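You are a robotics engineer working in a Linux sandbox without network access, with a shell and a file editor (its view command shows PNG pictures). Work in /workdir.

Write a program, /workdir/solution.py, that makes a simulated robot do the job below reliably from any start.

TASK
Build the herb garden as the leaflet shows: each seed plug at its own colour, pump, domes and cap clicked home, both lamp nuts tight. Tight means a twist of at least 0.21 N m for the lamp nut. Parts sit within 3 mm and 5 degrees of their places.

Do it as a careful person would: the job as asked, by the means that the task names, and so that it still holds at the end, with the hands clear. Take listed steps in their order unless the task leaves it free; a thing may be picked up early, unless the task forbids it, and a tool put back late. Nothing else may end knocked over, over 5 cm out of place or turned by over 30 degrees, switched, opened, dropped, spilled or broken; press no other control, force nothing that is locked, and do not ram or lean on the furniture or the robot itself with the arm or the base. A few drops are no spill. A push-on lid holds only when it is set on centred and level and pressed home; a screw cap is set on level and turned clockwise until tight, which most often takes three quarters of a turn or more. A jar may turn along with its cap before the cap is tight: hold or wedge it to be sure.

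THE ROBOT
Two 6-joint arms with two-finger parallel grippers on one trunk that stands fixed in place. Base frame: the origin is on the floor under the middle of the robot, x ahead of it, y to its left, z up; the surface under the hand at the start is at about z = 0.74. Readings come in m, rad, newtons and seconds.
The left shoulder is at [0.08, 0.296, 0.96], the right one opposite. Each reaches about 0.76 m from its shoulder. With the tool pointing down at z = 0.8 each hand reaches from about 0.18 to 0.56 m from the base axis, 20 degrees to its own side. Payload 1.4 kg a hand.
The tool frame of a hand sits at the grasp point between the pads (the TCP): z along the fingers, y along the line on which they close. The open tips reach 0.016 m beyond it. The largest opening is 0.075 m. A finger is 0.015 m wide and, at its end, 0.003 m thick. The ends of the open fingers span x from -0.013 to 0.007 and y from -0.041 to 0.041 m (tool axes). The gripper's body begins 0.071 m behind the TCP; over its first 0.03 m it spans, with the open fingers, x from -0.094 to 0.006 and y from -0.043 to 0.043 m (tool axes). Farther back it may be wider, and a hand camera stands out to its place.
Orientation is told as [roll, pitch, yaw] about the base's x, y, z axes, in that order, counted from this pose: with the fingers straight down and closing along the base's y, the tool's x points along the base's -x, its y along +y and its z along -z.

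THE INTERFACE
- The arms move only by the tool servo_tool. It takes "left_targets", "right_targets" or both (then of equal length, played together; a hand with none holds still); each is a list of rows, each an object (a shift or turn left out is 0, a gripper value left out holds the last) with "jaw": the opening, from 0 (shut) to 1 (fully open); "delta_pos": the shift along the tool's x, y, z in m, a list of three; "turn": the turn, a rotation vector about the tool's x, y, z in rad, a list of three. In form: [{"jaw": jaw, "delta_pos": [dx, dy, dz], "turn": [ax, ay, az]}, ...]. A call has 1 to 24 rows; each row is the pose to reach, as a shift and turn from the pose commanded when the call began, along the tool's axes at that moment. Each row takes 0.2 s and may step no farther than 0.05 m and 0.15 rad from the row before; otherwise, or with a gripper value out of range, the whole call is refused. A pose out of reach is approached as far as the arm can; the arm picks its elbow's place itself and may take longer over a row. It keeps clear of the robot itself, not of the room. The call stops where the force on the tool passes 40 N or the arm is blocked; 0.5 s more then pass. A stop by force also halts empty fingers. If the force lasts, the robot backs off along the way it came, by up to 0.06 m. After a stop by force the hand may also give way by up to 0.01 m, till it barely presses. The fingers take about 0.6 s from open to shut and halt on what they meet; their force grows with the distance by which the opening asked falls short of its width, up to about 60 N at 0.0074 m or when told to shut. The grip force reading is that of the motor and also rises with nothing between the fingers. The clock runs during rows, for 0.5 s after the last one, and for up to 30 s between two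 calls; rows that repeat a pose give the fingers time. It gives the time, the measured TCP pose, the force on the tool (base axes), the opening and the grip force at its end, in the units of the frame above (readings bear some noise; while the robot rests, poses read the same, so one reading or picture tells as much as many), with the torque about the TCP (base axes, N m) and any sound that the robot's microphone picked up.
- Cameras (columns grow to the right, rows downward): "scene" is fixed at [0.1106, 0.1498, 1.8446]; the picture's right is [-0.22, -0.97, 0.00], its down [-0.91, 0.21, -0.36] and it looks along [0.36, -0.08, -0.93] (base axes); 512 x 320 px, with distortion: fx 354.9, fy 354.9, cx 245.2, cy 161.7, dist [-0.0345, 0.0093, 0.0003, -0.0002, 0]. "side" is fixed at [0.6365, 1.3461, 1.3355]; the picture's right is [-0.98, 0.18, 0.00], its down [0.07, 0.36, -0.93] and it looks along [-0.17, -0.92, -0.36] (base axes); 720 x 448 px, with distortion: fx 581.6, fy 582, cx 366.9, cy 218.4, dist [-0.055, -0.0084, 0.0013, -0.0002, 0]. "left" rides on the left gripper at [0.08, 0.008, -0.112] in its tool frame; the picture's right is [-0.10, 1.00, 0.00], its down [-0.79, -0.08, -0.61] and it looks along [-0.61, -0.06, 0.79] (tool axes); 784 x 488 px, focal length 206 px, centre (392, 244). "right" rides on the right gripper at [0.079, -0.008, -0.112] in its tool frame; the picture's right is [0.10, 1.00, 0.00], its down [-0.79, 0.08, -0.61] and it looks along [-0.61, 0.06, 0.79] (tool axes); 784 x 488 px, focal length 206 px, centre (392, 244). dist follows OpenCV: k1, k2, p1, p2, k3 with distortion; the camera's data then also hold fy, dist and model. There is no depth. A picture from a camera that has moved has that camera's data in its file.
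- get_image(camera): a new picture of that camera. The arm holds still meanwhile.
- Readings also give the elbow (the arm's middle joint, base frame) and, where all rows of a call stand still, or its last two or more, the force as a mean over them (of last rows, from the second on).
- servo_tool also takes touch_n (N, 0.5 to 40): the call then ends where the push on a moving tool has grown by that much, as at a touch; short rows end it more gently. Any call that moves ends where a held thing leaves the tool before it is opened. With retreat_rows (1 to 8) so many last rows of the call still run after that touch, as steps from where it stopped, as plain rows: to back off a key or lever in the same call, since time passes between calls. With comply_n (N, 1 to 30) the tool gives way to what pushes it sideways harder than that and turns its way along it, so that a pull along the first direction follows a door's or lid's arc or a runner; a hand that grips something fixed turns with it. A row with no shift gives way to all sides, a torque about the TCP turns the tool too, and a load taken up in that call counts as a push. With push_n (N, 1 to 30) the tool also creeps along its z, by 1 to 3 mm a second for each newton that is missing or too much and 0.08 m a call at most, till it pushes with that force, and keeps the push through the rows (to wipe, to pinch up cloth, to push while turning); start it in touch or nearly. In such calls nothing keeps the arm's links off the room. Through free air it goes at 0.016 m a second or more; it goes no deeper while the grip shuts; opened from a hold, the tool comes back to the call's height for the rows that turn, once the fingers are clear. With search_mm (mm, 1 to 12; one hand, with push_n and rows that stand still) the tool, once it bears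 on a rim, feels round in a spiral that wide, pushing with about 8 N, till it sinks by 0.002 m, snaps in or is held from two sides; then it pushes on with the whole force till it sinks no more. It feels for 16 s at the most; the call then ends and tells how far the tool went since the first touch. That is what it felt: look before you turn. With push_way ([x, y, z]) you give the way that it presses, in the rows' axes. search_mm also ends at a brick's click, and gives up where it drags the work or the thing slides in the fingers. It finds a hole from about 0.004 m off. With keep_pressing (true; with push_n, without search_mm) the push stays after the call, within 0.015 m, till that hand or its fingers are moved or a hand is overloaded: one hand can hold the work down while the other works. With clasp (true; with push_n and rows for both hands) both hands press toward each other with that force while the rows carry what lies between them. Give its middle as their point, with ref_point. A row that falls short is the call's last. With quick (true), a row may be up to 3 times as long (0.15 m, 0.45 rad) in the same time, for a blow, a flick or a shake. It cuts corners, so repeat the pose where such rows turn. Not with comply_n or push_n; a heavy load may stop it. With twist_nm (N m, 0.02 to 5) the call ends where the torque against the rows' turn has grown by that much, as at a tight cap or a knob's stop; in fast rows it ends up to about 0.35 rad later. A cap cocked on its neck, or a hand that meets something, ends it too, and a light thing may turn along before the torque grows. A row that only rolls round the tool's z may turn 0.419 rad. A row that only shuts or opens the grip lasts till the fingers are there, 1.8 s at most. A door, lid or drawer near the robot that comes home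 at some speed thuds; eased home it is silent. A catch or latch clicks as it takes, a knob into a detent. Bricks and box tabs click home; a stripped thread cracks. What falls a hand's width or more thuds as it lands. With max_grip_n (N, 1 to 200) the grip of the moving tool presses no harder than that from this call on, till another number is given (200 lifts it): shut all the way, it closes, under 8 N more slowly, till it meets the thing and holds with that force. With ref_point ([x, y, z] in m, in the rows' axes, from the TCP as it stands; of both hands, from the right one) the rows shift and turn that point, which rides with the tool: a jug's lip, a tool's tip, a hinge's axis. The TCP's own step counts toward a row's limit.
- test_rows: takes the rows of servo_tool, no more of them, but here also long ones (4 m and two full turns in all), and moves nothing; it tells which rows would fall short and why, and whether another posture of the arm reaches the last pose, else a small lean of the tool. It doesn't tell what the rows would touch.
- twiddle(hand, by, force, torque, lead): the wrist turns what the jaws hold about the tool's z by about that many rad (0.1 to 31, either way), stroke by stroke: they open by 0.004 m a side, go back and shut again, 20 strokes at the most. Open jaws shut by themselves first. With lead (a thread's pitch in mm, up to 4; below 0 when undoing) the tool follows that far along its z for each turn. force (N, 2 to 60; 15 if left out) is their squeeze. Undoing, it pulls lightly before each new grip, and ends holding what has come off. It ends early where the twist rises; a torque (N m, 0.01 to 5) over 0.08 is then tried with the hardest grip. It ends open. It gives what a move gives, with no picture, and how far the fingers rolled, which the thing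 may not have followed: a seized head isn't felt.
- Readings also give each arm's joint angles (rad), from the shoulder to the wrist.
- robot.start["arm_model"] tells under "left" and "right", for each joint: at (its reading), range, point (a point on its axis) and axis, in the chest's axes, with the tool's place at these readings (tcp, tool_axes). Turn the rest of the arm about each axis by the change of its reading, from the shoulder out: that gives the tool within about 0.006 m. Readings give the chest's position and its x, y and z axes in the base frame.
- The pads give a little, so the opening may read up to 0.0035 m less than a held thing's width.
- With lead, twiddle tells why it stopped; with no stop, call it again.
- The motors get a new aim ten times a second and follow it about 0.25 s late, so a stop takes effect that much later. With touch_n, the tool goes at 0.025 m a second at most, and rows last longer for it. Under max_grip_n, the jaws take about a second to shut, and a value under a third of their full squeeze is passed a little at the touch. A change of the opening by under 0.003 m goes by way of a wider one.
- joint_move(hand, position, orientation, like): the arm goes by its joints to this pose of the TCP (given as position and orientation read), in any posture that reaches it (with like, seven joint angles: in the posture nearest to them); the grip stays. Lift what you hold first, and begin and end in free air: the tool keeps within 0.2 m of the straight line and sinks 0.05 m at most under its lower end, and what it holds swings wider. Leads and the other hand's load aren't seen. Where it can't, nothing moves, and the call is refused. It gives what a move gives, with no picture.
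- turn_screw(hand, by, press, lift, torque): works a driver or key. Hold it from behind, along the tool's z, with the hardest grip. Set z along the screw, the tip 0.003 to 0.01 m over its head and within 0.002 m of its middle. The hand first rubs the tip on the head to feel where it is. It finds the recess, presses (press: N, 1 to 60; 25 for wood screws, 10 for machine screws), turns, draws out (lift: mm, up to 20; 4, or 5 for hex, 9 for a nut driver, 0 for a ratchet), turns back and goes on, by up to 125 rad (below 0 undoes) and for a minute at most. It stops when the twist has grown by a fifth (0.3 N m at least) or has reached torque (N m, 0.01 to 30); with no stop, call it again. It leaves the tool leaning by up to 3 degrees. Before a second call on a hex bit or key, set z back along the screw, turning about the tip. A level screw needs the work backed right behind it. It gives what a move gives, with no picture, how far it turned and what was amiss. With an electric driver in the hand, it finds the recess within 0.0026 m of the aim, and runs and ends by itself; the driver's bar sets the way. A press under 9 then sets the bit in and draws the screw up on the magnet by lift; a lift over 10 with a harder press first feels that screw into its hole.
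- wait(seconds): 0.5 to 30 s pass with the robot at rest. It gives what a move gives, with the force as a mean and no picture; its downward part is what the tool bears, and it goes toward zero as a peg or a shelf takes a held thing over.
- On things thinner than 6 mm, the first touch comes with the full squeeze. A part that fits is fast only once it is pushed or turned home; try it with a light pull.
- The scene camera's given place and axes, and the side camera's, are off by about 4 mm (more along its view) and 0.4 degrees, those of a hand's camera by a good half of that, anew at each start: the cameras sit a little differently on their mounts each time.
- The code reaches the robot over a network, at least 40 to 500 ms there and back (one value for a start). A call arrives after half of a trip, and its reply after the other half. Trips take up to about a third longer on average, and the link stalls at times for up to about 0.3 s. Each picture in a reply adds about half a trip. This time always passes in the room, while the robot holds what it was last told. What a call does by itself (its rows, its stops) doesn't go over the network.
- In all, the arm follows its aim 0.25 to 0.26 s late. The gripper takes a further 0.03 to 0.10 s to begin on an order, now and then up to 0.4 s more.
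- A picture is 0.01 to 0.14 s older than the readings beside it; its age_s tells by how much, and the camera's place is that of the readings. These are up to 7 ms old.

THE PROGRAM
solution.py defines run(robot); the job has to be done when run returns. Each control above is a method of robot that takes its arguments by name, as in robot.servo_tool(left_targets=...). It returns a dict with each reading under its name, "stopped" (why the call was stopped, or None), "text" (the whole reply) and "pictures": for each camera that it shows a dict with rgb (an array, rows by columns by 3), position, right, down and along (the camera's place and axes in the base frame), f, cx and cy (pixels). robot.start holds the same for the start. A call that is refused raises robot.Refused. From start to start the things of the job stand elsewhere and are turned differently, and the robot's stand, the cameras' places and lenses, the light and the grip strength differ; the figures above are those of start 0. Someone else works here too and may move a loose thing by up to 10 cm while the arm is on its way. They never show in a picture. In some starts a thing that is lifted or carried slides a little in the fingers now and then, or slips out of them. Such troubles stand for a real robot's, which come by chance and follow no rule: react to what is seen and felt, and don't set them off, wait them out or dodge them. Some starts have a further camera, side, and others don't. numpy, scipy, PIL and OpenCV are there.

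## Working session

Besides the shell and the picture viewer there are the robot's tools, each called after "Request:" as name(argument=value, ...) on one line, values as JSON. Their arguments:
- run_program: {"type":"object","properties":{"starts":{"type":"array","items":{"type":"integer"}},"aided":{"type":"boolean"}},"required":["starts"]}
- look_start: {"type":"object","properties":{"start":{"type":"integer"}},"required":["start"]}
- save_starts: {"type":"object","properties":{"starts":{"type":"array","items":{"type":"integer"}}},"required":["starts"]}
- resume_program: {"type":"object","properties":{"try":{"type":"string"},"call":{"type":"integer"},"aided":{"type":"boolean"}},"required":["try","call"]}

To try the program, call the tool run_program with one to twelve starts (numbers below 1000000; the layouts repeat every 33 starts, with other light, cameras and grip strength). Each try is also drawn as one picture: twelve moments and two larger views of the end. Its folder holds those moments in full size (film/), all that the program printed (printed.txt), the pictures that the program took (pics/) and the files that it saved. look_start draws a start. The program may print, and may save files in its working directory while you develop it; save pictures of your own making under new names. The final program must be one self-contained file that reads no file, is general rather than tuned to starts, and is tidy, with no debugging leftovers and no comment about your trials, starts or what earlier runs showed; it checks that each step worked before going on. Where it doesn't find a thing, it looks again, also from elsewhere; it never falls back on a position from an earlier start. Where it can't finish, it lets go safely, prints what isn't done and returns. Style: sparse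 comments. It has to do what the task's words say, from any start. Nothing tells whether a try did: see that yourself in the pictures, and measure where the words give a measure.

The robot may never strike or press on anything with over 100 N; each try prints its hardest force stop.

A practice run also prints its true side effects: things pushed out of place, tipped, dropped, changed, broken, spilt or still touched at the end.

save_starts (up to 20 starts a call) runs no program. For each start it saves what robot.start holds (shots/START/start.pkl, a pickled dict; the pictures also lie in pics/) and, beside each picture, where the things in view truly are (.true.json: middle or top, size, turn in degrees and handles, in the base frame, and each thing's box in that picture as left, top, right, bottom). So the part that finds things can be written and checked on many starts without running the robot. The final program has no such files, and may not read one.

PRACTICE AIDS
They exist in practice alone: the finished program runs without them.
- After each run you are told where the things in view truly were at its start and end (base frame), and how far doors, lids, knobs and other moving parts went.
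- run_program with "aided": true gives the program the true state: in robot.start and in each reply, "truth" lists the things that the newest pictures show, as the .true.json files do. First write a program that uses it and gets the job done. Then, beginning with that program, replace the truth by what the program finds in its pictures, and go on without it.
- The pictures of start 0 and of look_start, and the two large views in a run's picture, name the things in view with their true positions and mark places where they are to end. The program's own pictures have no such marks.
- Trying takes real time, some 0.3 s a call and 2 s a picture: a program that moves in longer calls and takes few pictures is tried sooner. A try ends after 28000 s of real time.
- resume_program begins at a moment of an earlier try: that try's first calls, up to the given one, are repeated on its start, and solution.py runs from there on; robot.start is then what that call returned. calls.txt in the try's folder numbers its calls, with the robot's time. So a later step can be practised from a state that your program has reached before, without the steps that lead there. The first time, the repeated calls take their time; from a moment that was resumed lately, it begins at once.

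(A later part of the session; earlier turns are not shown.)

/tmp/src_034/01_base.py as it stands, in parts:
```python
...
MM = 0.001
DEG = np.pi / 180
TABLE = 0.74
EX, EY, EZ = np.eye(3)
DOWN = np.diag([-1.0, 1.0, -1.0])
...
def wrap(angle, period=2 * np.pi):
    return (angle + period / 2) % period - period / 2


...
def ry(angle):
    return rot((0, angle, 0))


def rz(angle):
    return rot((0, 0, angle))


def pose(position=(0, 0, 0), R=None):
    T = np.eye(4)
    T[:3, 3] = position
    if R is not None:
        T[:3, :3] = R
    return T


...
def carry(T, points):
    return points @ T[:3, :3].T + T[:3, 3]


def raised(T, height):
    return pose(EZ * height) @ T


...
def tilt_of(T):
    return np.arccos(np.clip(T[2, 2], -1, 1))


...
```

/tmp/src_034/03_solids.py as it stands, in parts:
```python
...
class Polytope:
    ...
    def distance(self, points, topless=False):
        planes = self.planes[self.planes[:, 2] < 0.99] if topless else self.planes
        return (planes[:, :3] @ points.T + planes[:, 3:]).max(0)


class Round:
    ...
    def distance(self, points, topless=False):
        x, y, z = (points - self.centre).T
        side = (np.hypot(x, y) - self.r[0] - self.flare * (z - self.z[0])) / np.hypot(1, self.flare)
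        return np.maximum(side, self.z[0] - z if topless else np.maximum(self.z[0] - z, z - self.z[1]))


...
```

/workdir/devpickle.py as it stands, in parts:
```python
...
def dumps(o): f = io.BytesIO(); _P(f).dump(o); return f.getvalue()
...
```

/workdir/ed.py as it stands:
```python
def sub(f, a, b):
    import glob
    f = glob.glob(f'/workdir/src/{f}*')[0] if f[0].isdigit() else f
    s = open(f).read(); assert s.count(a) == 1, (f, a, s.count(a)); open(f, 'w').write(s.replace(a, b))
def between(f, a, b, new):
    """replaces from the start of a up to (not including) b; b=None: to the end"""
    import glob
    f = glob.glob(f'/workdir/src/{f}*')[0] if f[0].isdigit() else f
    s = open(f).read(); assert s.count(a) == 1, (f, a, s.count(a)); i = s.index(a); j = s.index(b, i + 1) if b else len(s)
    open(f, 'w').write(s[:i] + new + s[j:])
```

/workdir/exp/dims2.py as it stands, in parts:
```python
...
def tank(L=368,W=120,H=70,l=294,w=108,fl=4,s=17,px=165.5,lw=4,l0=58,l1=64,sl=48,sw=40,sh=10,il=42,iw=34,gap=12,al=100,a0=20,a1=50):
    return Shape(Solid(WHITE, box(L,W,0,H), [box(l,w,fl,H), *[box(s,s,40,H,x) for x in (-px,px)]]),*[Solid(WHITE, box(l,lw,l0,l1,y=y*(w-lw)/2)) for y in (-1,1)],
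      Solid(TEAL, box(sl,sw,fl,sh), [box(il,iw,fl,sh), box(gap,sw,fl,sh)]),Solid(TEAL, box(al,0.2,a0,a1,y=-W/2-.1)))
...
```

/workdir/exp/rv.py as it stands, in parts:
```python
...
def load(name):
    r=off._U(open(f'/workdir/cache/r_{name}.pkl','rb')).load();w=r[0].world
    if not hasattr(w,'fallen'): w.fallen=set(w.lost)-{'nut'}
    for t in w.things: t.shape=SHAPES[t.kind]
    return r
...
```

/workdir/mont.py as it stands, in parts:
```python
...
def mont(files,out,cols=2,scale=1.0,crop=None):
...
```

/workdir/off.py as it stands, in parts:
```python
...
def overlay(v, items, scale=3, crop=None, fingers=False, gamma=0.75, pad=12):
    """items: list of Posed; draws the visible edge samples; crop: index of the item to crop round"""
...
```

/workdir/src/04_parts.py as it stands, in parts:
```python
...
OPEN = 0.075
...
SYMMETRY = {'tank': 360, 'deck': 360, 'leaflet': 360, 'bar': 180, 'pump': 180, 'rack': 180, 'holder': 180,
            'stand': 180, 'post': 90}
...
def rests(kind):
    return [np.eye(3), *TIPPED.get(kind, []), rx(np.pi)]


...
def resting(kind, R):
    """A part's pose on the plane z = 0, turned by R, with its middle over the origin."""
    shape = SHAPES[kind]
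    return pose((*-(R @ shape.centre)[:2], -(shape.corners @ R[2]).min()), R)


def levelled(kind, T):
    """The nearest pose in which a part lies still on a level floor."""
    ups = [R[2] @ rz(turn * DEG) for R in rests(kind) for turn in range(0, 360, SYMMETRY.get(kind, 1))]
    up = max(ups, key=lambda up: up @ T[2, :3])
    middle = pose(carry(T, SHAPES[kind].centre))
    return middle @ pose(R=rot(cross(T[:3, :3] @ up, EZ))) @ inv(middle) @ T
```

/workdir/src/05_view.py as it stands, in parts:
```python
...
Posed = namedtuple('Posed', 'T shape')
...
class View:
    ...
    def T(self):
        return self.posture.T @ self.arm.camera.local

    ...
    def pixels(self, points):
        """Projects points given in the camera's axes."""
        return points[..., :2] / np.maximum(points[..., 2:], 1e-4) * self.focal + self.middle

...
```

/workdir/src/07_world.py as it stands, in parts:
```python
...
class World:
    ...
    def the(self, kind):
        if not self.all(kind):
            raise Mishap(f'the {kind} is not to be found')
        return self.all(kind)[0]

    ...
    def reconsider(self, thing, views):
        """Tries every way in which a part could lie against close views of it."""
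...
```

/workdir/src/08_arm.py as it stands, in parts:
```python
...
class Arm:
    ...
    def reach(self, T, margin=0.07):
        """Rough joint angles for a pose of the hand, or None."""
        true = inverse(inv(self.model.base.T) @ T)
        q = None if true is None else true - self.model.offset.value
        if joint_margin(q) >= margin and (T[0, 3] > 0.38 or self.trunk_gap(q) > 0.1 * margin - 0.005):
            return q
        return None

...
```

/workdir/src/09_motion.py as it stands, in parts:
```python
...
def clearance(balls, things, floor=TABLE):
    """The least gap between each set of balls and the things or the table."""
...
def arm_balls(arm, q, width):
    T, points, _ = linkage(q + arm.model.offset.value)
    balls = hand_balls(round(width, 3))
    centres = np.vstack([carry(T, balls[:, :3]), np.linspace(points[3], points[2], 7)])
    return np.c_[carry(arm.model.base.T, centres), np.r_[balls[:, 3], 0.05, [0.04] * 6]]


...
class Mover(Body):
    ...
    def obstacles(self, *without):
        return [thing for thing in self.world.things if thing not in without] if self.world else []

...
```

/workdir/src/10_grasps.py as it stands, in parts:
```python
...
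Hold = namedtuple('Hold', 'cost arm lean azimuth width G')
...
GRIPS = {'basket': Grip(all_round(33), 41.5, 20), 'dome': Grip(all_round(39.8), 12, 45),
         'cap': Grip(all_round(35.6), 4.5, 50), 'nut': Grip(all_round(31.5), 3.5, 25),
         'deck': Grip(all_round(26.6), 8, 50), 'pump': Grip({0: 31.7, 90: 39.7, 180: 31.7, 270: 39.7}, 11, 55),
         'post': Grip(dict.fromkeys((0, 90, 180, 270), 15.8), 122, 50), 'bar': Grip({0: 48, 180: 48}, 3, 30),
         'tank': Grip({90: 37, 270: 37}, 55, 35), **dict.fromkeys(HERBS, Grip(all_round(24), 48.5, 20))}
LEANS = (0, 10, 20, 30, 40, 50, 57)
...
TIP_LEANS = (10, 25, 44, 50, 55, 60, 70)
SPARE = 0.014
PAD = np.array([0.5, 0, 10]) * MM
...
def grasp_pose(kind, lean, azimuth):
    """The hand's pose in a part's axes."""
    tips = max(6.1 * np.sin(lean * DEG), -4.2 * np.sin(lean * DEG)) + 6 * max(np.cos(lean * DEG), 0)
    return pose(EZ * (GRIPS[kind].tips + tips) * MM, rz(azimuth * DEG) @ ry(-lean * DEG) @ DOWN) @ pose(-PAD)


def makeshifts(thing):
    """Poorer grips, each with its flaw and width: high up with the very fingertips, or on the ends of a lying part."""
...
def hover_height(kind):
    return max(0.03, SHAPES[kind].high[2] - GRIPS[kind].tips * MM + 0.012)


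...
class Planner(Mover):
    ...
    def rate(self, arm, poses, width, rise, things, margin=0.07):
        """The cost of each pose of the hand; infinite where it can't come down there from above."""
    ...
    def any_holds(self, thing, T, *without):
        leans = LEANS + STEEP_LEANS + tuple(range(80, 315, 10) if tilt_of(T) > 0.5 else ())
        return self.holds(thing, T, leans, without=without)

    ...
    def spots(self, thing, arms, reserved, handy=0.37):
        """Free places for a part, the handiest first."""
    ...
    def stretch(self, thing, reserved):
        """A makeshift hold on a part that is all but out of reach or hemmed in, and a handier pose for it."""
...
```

View /workdir/v/a.png

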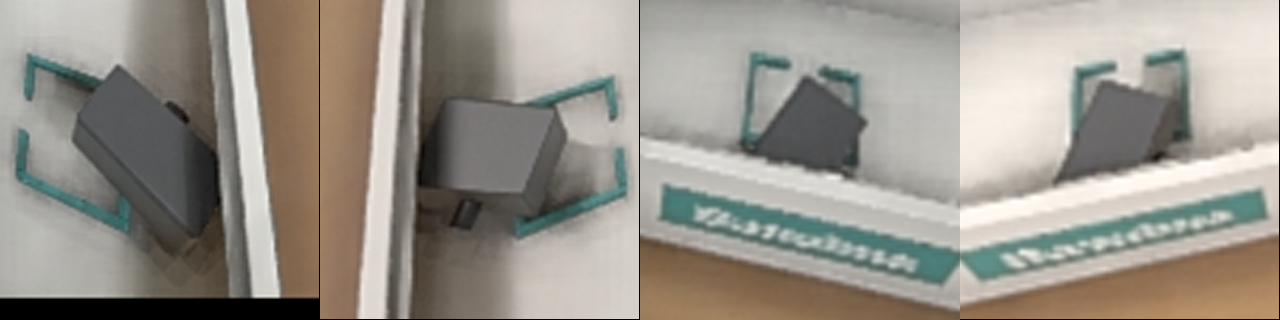

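```bash
cd /workdir; cat exp/rc.py | cut -c1-260; (timeout 280 python exp/rv.py 041_start264_145 041_start267_188 041_start273_195 041_start279_147 044_start264_149 > /tmp/a.txt 2>&1 &); timeout 280 python exp/rv.py 044_start264_182 044_start267_185 044_start291_255 044_start291_286 045_start351_94 > /tmp/b.txt 2>&1; sleep 15; cat /tmp/a.txt /tmp/b.txt | grep -E "==|found|Error" | tr '\n' ' ' | sed 's/==/\n/g'
```

```text
import sys;sys.path[:0]=['/workdir/exp']
from rv import *
ims=[]
for n in sys.argv[1:]:
    G,t,views=load(n);print('==',n);c0=t.middle;t0=time.process_time();G.world.reconsider(t,views);print('cpu %.1f'%(time.process_time()-t0));t=G.world.things[-1]
    for v in views:
        c=v.pixels(carry(inv(v.T),c0));s=int(os.environ.get("S",90));ims.append(overlay(v,[Posed(t.T,t.shape)]*("N" not in os.environ),130/s,(*(c-s),*(c+s))))
    print(t.kind,len(G.any_holds(t,t.T)))
mont(ims,'/workdir/v/a.png',6)

 041_start264_145 14 IndexError: list index out of range 
 044_start264_182 14 found pump [0.4566 0.1796 0.7485] 0.67 2 
 044_start267_185 14 found pump [ 0.4107 -0.0065  0.7537] 0.58 1 
 044_start291_255 14 found pump [ 0.4379 -0.0032  0.7518] 0.40 5 
 044_start291_286 14 found pump [ 0.4435 -0.003   0.7514] 0.44 15     a=a.split(':');G,views=load(a[0]);print('
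',a[0],len(views)) ValueError: too many values to unpack (expected 2) 
```

```bash
cd /workdir && (timeout 280 python exp/rv.py 041_start264_145:0.44,0.05,0.76 041_start279_147:0.44,0.05,0.76 044_start264_149 2>&1 | grep -E "==|found|Error" | tr '\n' ' ' > /tmp/a.txt &); cat > exp/pg.py <<'EOF'
import sys;sys.path[:0]=['/workdir/exp']
from rv import *
G,t,views=load('049_start393_309');c0=t.middle;G.world.reconsider(t,views);t=G.world.things[-1];print(t.T.round(3))
open('/workdir/cache/r_pg.pkl','wb').write(dumps((G,t)))
ims=[]
for v in views:
    c=v.pixels(carry(inv(v.T),c0));s=50;ims.append(overlay(v,[Posed(t.T,t.shape)],160/s,(*(c-s),*(c+s))))
mont(ims,'/workdir/v/b.png',3)
EOF
timeout 200 python exp/pg.py | cut -c1-200; sleep 45; cat /tmp/a.txt
```

```text
  in seat [  4.6992 -25.8773  -0.8192] [56.9617 -5.9639]
reconsidered pump was 0.49 [('0.60', [-0.5, -0.9, -0.1]), ('0.60', [-0.5, -0.9, -0.1]), ('0.60', [-0.5, -0.9, -0.1]), ('0.54', [-0.5, -0.9, 0.1]), ('0.54', [0.5, 0.9, 0.1]), ('0.51', [0.5, 0.9, 0.1])]
[[ 0.862 -0.211 -0.461  0.424]
 [-0.47   0.01  -0.882  0.016]
 [ 0.191  0.977 -0.091  0.769]
 [ 0.     0.     0.     1.   ]]
== 041_start264_145 14 found pump [0.4566 0.1764 0.7504] 0.34 3 == 041_start279_147 14 found pump [0.4904 0.1596 0.748 ] 0.67 3 == 044_start264_149 14 found pump [0.4559 0.1803 0.7485] 0.64 2 
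```

View /workdir/v/b.png

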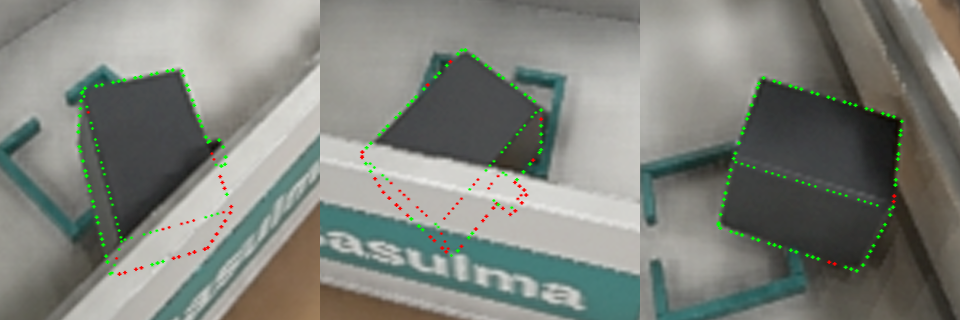

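```bash
cd /workdir && cat > exp/pf.py <<'EOF'
"""pump anywhere in the tank: can it be gripped?"""
import sys;sys.path[:0]=['/workdir/exp']
from rv import *
off.dbg=lambda *a:None
G,t=load('pg');tank=G.world.the('tank');rng=np.random.default_rng(int(sys.argv[1]));T0=t.T
def can():
    if G.any_holds(t,t.T): return 'h'
    try: h,T=G.stretch(t,());return 'n' if h.width<0.01 else 'm'
    except Mishap: return '-'
c=time.process_time();print('393:',can(),'%.1f s'%(time.process_time()-c))
res=[]
while len(res)<int(sys.argv[2]):
    k=rng.choice(4,p=[.35,.25,.3,.1]);x,y,yaw=rng.uniform(-.14,.14),rng.uniform(-.04,.04),rng.uniform(0,6.3)
    T=pose((x,y,0.0072),rz(yaw))@resting('pump',rests('pump')[k])
    if abs(x)<0.045: T=raised(T,0.006)
    if tank.shape.distance(carry(T,t.shape.points)).min()<0: continue
    t.local=tank.T@T;res.append((can(),k,x,y,yaw/DEG))
print(Counter(r[0] for r in res));print(' '.join('%d(%d,%d,%d)'%(r[1],r[2]*1000,r[3]*1000,r[4]%180) for r in sorted(res,key=lambda r:r[2]) if r[0]=='-'))
EOF
(timeout 250 python exp/pf.py 1 60 > /tmp/a.txt &); timeout 250 python exp/pf.py 2 60; sleep 3; cat /tmp/a.txt
cat > t_.py <<'EOF'
from ed import *
between('10', "def makeshifts(thing):", "def hover_height", '''def makeshifts(thing):
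    """Poorer grips, each with its flaw and width: with the very fingertips, on the ends of a lying part, or askew."""
    kind, shape, T = thing.kind, thing.shape, thing.T
    widths, tips, _ = GRIPS[kind]
    if tilt_of(T) < 0.5:
        widths = widths if kind in SYMMETRY else dict.fromkeys(range(0, 360, 5), widths[0])
        higher = np.clip(shape.high[2] - (tips + 10.5) * MM, 0, 0.011)
        for azimuth, width in widths.items():
            yield 0, width * MM, [raised(grasp_pose(kind, lean, azimuth), higher) for lean in TIP_LEANS]
        if kind != 'pump':
            return
        for azimuth in range(0, 360, 30):
            yield 2, 7.2 * MM, [raised(grasp_pose(kind, lean, azimuth), 0.018) for lean in LEANS[:3]]
    yaw = np.arctan2(*T[1::-1, 2 * (0.5 < tilt_of(T) < 2.6)])
    for turn, rise, slide in itertools.product(range(0, 360, 15 if kind == 'pump' else 90), (0, 3, 6), (0, -0.5, 0.5)):
        frame = pose(thing.middle + rise * MM * EZ + slide * shape.centre[2] * T[:3, 2], rz(yaw + turn * DEG))
        x, y, _ = carry(inv(frame) @ T, shape.points).T
        askew = abs(wrap(turn, 90))
        y = y[np.abs(x) < np.abs(x).min() + (14 if askew else 8) * MM]
        if np.ptp(y) < OPEN - SPARE and abs(y.min() + y.max()) < (10 if askew else 4) * MM:
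            frame = frame @ pose(EY * (y.min() + y.max()) / 2)
            grips = [inv(T) @ frame @ pose(R=ry(-lean * DEG) @ DOWN) @ pose(-PAD) for lean in LEANS]
            yield 0.5 * rise + abs(slide) + np.sqrt(askew), np.ptp(y), grips


''')
EOF
python t_.py; (timeout 280 python exp/pf.py 1 60 > /tmp/a.txt &); timeout 280 python exp/pf.py 2 60; sleep 10; cat /tmp/a.txt
```

```text
393: - 0.2 s
Counter({'h': 40, 'm': 12, 'n': 5, '-': 3})
2(-113,-24,119) 2(-83,24,43) 1(128,16,86)
393: - 0.2 s
Counter({'h': 33, '-': 10, 'n': 10, 'm': 7})
2(-124,-9,22) 1(-123,11,16) 1(-114,10,42) 1(-31,23,38) 2(29,24,47) 1(95,18,131) 1(107,-14,7) 1(116,15,0) 1(124,24,173) 1(126,-28,162)
393: - 1.0 s
Counter({'h': 40, 'm': 13, 'n': 5, '-': 2})
2(-113,-24,119) 1(128,16,86)
393: - 1.0 s
Counter({'h': 33, 'm': 11, 'n': 10, '-': 6})
2(-124,-9,22) 1(-123,11,16) 1(-114,10,42) 1(116,15,0) 1(124,24,173) 1(126,-28,162)
```

```bash
cd /workdir && cat > exp/t2.py <<'EOF'
import sys;sys.path[:0]=['/workdir/exp']
from rv import *
G,t=load('pg');things=G.obstacles(t);tank=G.world.the('tank');print(carry(inv(tank.T),t.middle),[x.kind for x in things if x.kind=='pump'])
out=[]
for arm,(flaw,width,grips) in itertools.product(G.arms,makeshifts(t)):
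    for lean,g in zip(LEANS,grips):
        T=t.T@g;q=arm.reach(T,0.002)
        if q is not None:
            b=arm_balls(arm,q,width+SPARE);gap=clearance(b[:,None],things,TABLE-MM);out.append((gap.min()*1000,arm.side,lean,round(flaw,1),round(width*1000),np.arctan2(T[0,1],T[1,1])/DEG//1,(carry(inv(T),b[gap.argmin(),:3])*1000).round()))
for o in sorted(out,key=lambda o:-o[0])[:8]: print(*o)
print(sorted({(o[5],o[4]) for o in out if abs(o[5])<50}))
EOF
timeout 100 python exp/t2.py | cut -c1-600
```

```text
[ 0.0018 -0.0287  0.0273] []
12.75107788955908 left 0 9.0 44 -3.0 [-63. -49. -37.]
12.751077889559022 right 0 9.0 44 -3.0 [-63. -49. -37.]
12.113239319976724 left 0 8.5 44 -3.0 [  7.  46. -30.]
12.113239319976667 right 0 8.5 44 -3.0 [  7.  46. -30.]
12.057784184633558 left 0 7.5 44 -3.0 [ -4. -32.  16.]
12.057784184633336 right 0 7.5 44 -3.0 [ -4. -32.  16.]
11.250425183079406 left 0 7.0 44 -3.0 [ -4. -32.  16.]
11.250425183079184 right 0 7.0 44 -3.0 [ -4. -32.  16.]
[(np.float64(-48.0), 47), (np.float64(-48.0), 50), (np.float64(-33.0), 52), (np.float64(-18.0), 50), (np.float64(-3.0), 44), (np.float64(12.0), 41), (np.float64(27.0), 37), (np.float64(42.0), 40)]
```

```bash
cd /workdir && cat > exp/t2.py <<'EOF'
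import sys;sys.path[:0]=['/workdir/exp']
from rv import *
self,thing=load('pg');reserved=()
kind, things, holds = thing.kind, self.obstacles(thing), []
for arm, (flaw, width, grips) in itertools.product(self.arms, makeshifts(thing)):
    costs = self.rate(arm, [thing.T @ G for G in grips], width + SPARE, hover_height(kind), things, 0.002)
    holds += [Hold(cost + flaw, arm, None, None, width, G) for cost, G in zip(costs, grips) if cost < np.inf]
R = levelled(kind, thing.T)[:3, :3];print(len(holds),R.round(2))
for hold in sorted(holds, key=lambda hold: hold.cost)[:1]:
    print(hold.cost,hold.arm.side,hold.width,(thing.T@hold.G).round(2))
    for place in itertools.islice(self.spots(thing, [hold.arm], reserved, 0.5), 5):
        poses = [pose(place) @ resting(kind, rz(yaw * DEG) @ R) for yaw in range(-60, 61, 10)]
        costs = self.rate(hold.arm, [T @ hold.G for T in poses], hold.width + SPARE, 0.03, things)
        print(place,costs.round(1),len(self.any_holds(thing, poses[costs.argmin()])))
EOF
timeout 100 python exp/t2.py | cut -c1-300
```

```text
46 [[ 0.88 -0.   -0.47]
 [-0.47  0.   -0.88]
 [ 0.    1.   -0.  ]]
6.422584615711421 right 0.0443155955948735 [[-1.   -0.04  0.    0.42]
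 [-0.04  1.   -0.    0.  ]
 [ 0.    0.   -1.    0.78]
 [ 0.    0.    0.    1.  ]]
[0.305  0.1182 0.7557] [inf inf inf inf inf inf inf inf inf inf inf inf inf] 4
[ 0.575 -0.06   0.74 ] [inf inf inf inf inf inf inf inf inf inf inf inf inf] 3
[ 0.575 -0.1    0.74 ] [inf inf inf inf inf inf inf inf inf inf inf inf inf] 4
[ 0.575 -0.14   0.74 ] [inf inf inf inf inf inf inf inf inf inf inf inf inf] 2
[ 0.575 -0.18   0.74 ] [inf inf inf inf inf inf inf inf inf inf inf inf inf] 2
```

```bash
cd /workdir && ls && wc -l src/* && diff -r src bak/048/src
```

```text
bak
build.py
cache
dev.py
devpickle.py
dg.sh
dry.sh
e_.py
ed.py
ends.py
ent.py
exp
geo.py
hist.py
jt.py
lg.sh
mis.sh
mont.py
off.py
p_.py
pics
q_.py
runs
see.py
shots
solution.py
src
start0
steps.py
t_.py
tk.py
tr.py
unused.py
v
   174 src/01_base.py
   176 src/02_belief.py
   124 src/03_solids.py
   113 src/04_parts.py
   201 src/05_view.py
    89 src/06_calib.py
   402 src/07_world.py
   206 src/08_arm.py
   196 src/09_motion.py
   225 src/10_grasps.py
   368 src/11_hands.py
   480 src/12_job.py
  2754 total
diff -r src/07_world.py bak/048/src/07_world.py
63c63
<             marks = [(level, WHITE, [Solid(WHITE, shape.solids[0].body)]) for level in (0.003, 0.069)]
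---
>             marks = [(0.069, WHITE, [Solid(WHITE, shape.solids[0].body)])]
109,110c109,110
< def likeness(views, T, shape, others, solids=None, absent=False):
<     """How well the views show a shape's own colours where it would be seen, or those that it would hide."""
---
> def likeness(views, T, shape, others, solids=None):
>     """How well the views show a shape's own colours where it would be seen."""
118,119d117
<         if absent:
<             colour = cast(others, eye, unit(points - eye))[1]
254,261d251
<     def distinctness(self, views, T, shape):
<         """Less than 1 where the views would look much the same without a part."""
<         others = self.scene()
<         views = best_views(views, T, shape, others, 5)
<         evidence = likeness(views, T, shape, others) - likeness(views, T, shape, others, absent=True)
<         dbg2('      evidence', evidence)
<         return np.clip(0.4 + 2 * evidence, 0.4, 1)
< 
295,296c285
<                     if kind in ('pump', 'nut'):
<                         score *= self.distinctness(views, T, shape)
---
>                     score *= 1 - 0.5 * (cast(self.scene(), carry(T, shape.centre), -EZ[None])[1] == DARK).all()
diff -r src/10_grasps.py bak/048/src/10_grasps.py
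32c32
<     """Poorer grips, each with its flaw and width: with the very fingertips, on the ends of a lying part, or askew."""
---
>     """Poorer grips, each with its flaw and width: high up with the very fingertips, or on the ends of a lying part."""
40,42c40
<         if kind != 'pump':
<             return
<         for azimuth in range(0, 360, 30):
---
>         for azimuth in range(0, 360, 30) if kind == 'pump' else ():
44,45c42,44
<     yaw = np.arctan2(*T[1::-1, 2 * (0.5 < tilt_of(T) < 2.6)])
<     for turn, rise, slide in itertools.product(range(0, 360, 15 if kind == 'pump' else 90), (0, 3, 6), (0, -0.5, 0.5)):
---
>         return
>     yaw = np.arctan2(T[1, 2], T[0, 2]) if tilt_of(T) < 2.6 else yaw_of(T)
>     for turn, rise, slide in itertools.product(range(0, 360, 90), (0, 3, 6), (0, -0.5, 0.5)):
48,51c47,48
<         askew = abs(wrap(turn, 90))
<         y = y[np.abs(x) < np.abs(x).min() + (14 if askew else 8) * MM]
<         if np.ptp(y) < OPEN - SPARE and abs(y.min() + y.max()) < (10 if askew else 4) * MM:
<             frame = frame @ pose(EY * (y.min() + y.max()) / 2)
---
>         y = y[np.abs(x) < np.abs(x).min() + 8 * MM]
>         if np.ptp(y) < OPEN - SPARE and abs(y.min() + y.max()) < 4 * MM:
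53c50
<             yield 0.5 * rise + abs(slide) + np.sqrt(askew), np.ptp(y), grips
---
>             yield 0.5 * rise + abs(slide), np.ptp(y), grips
```

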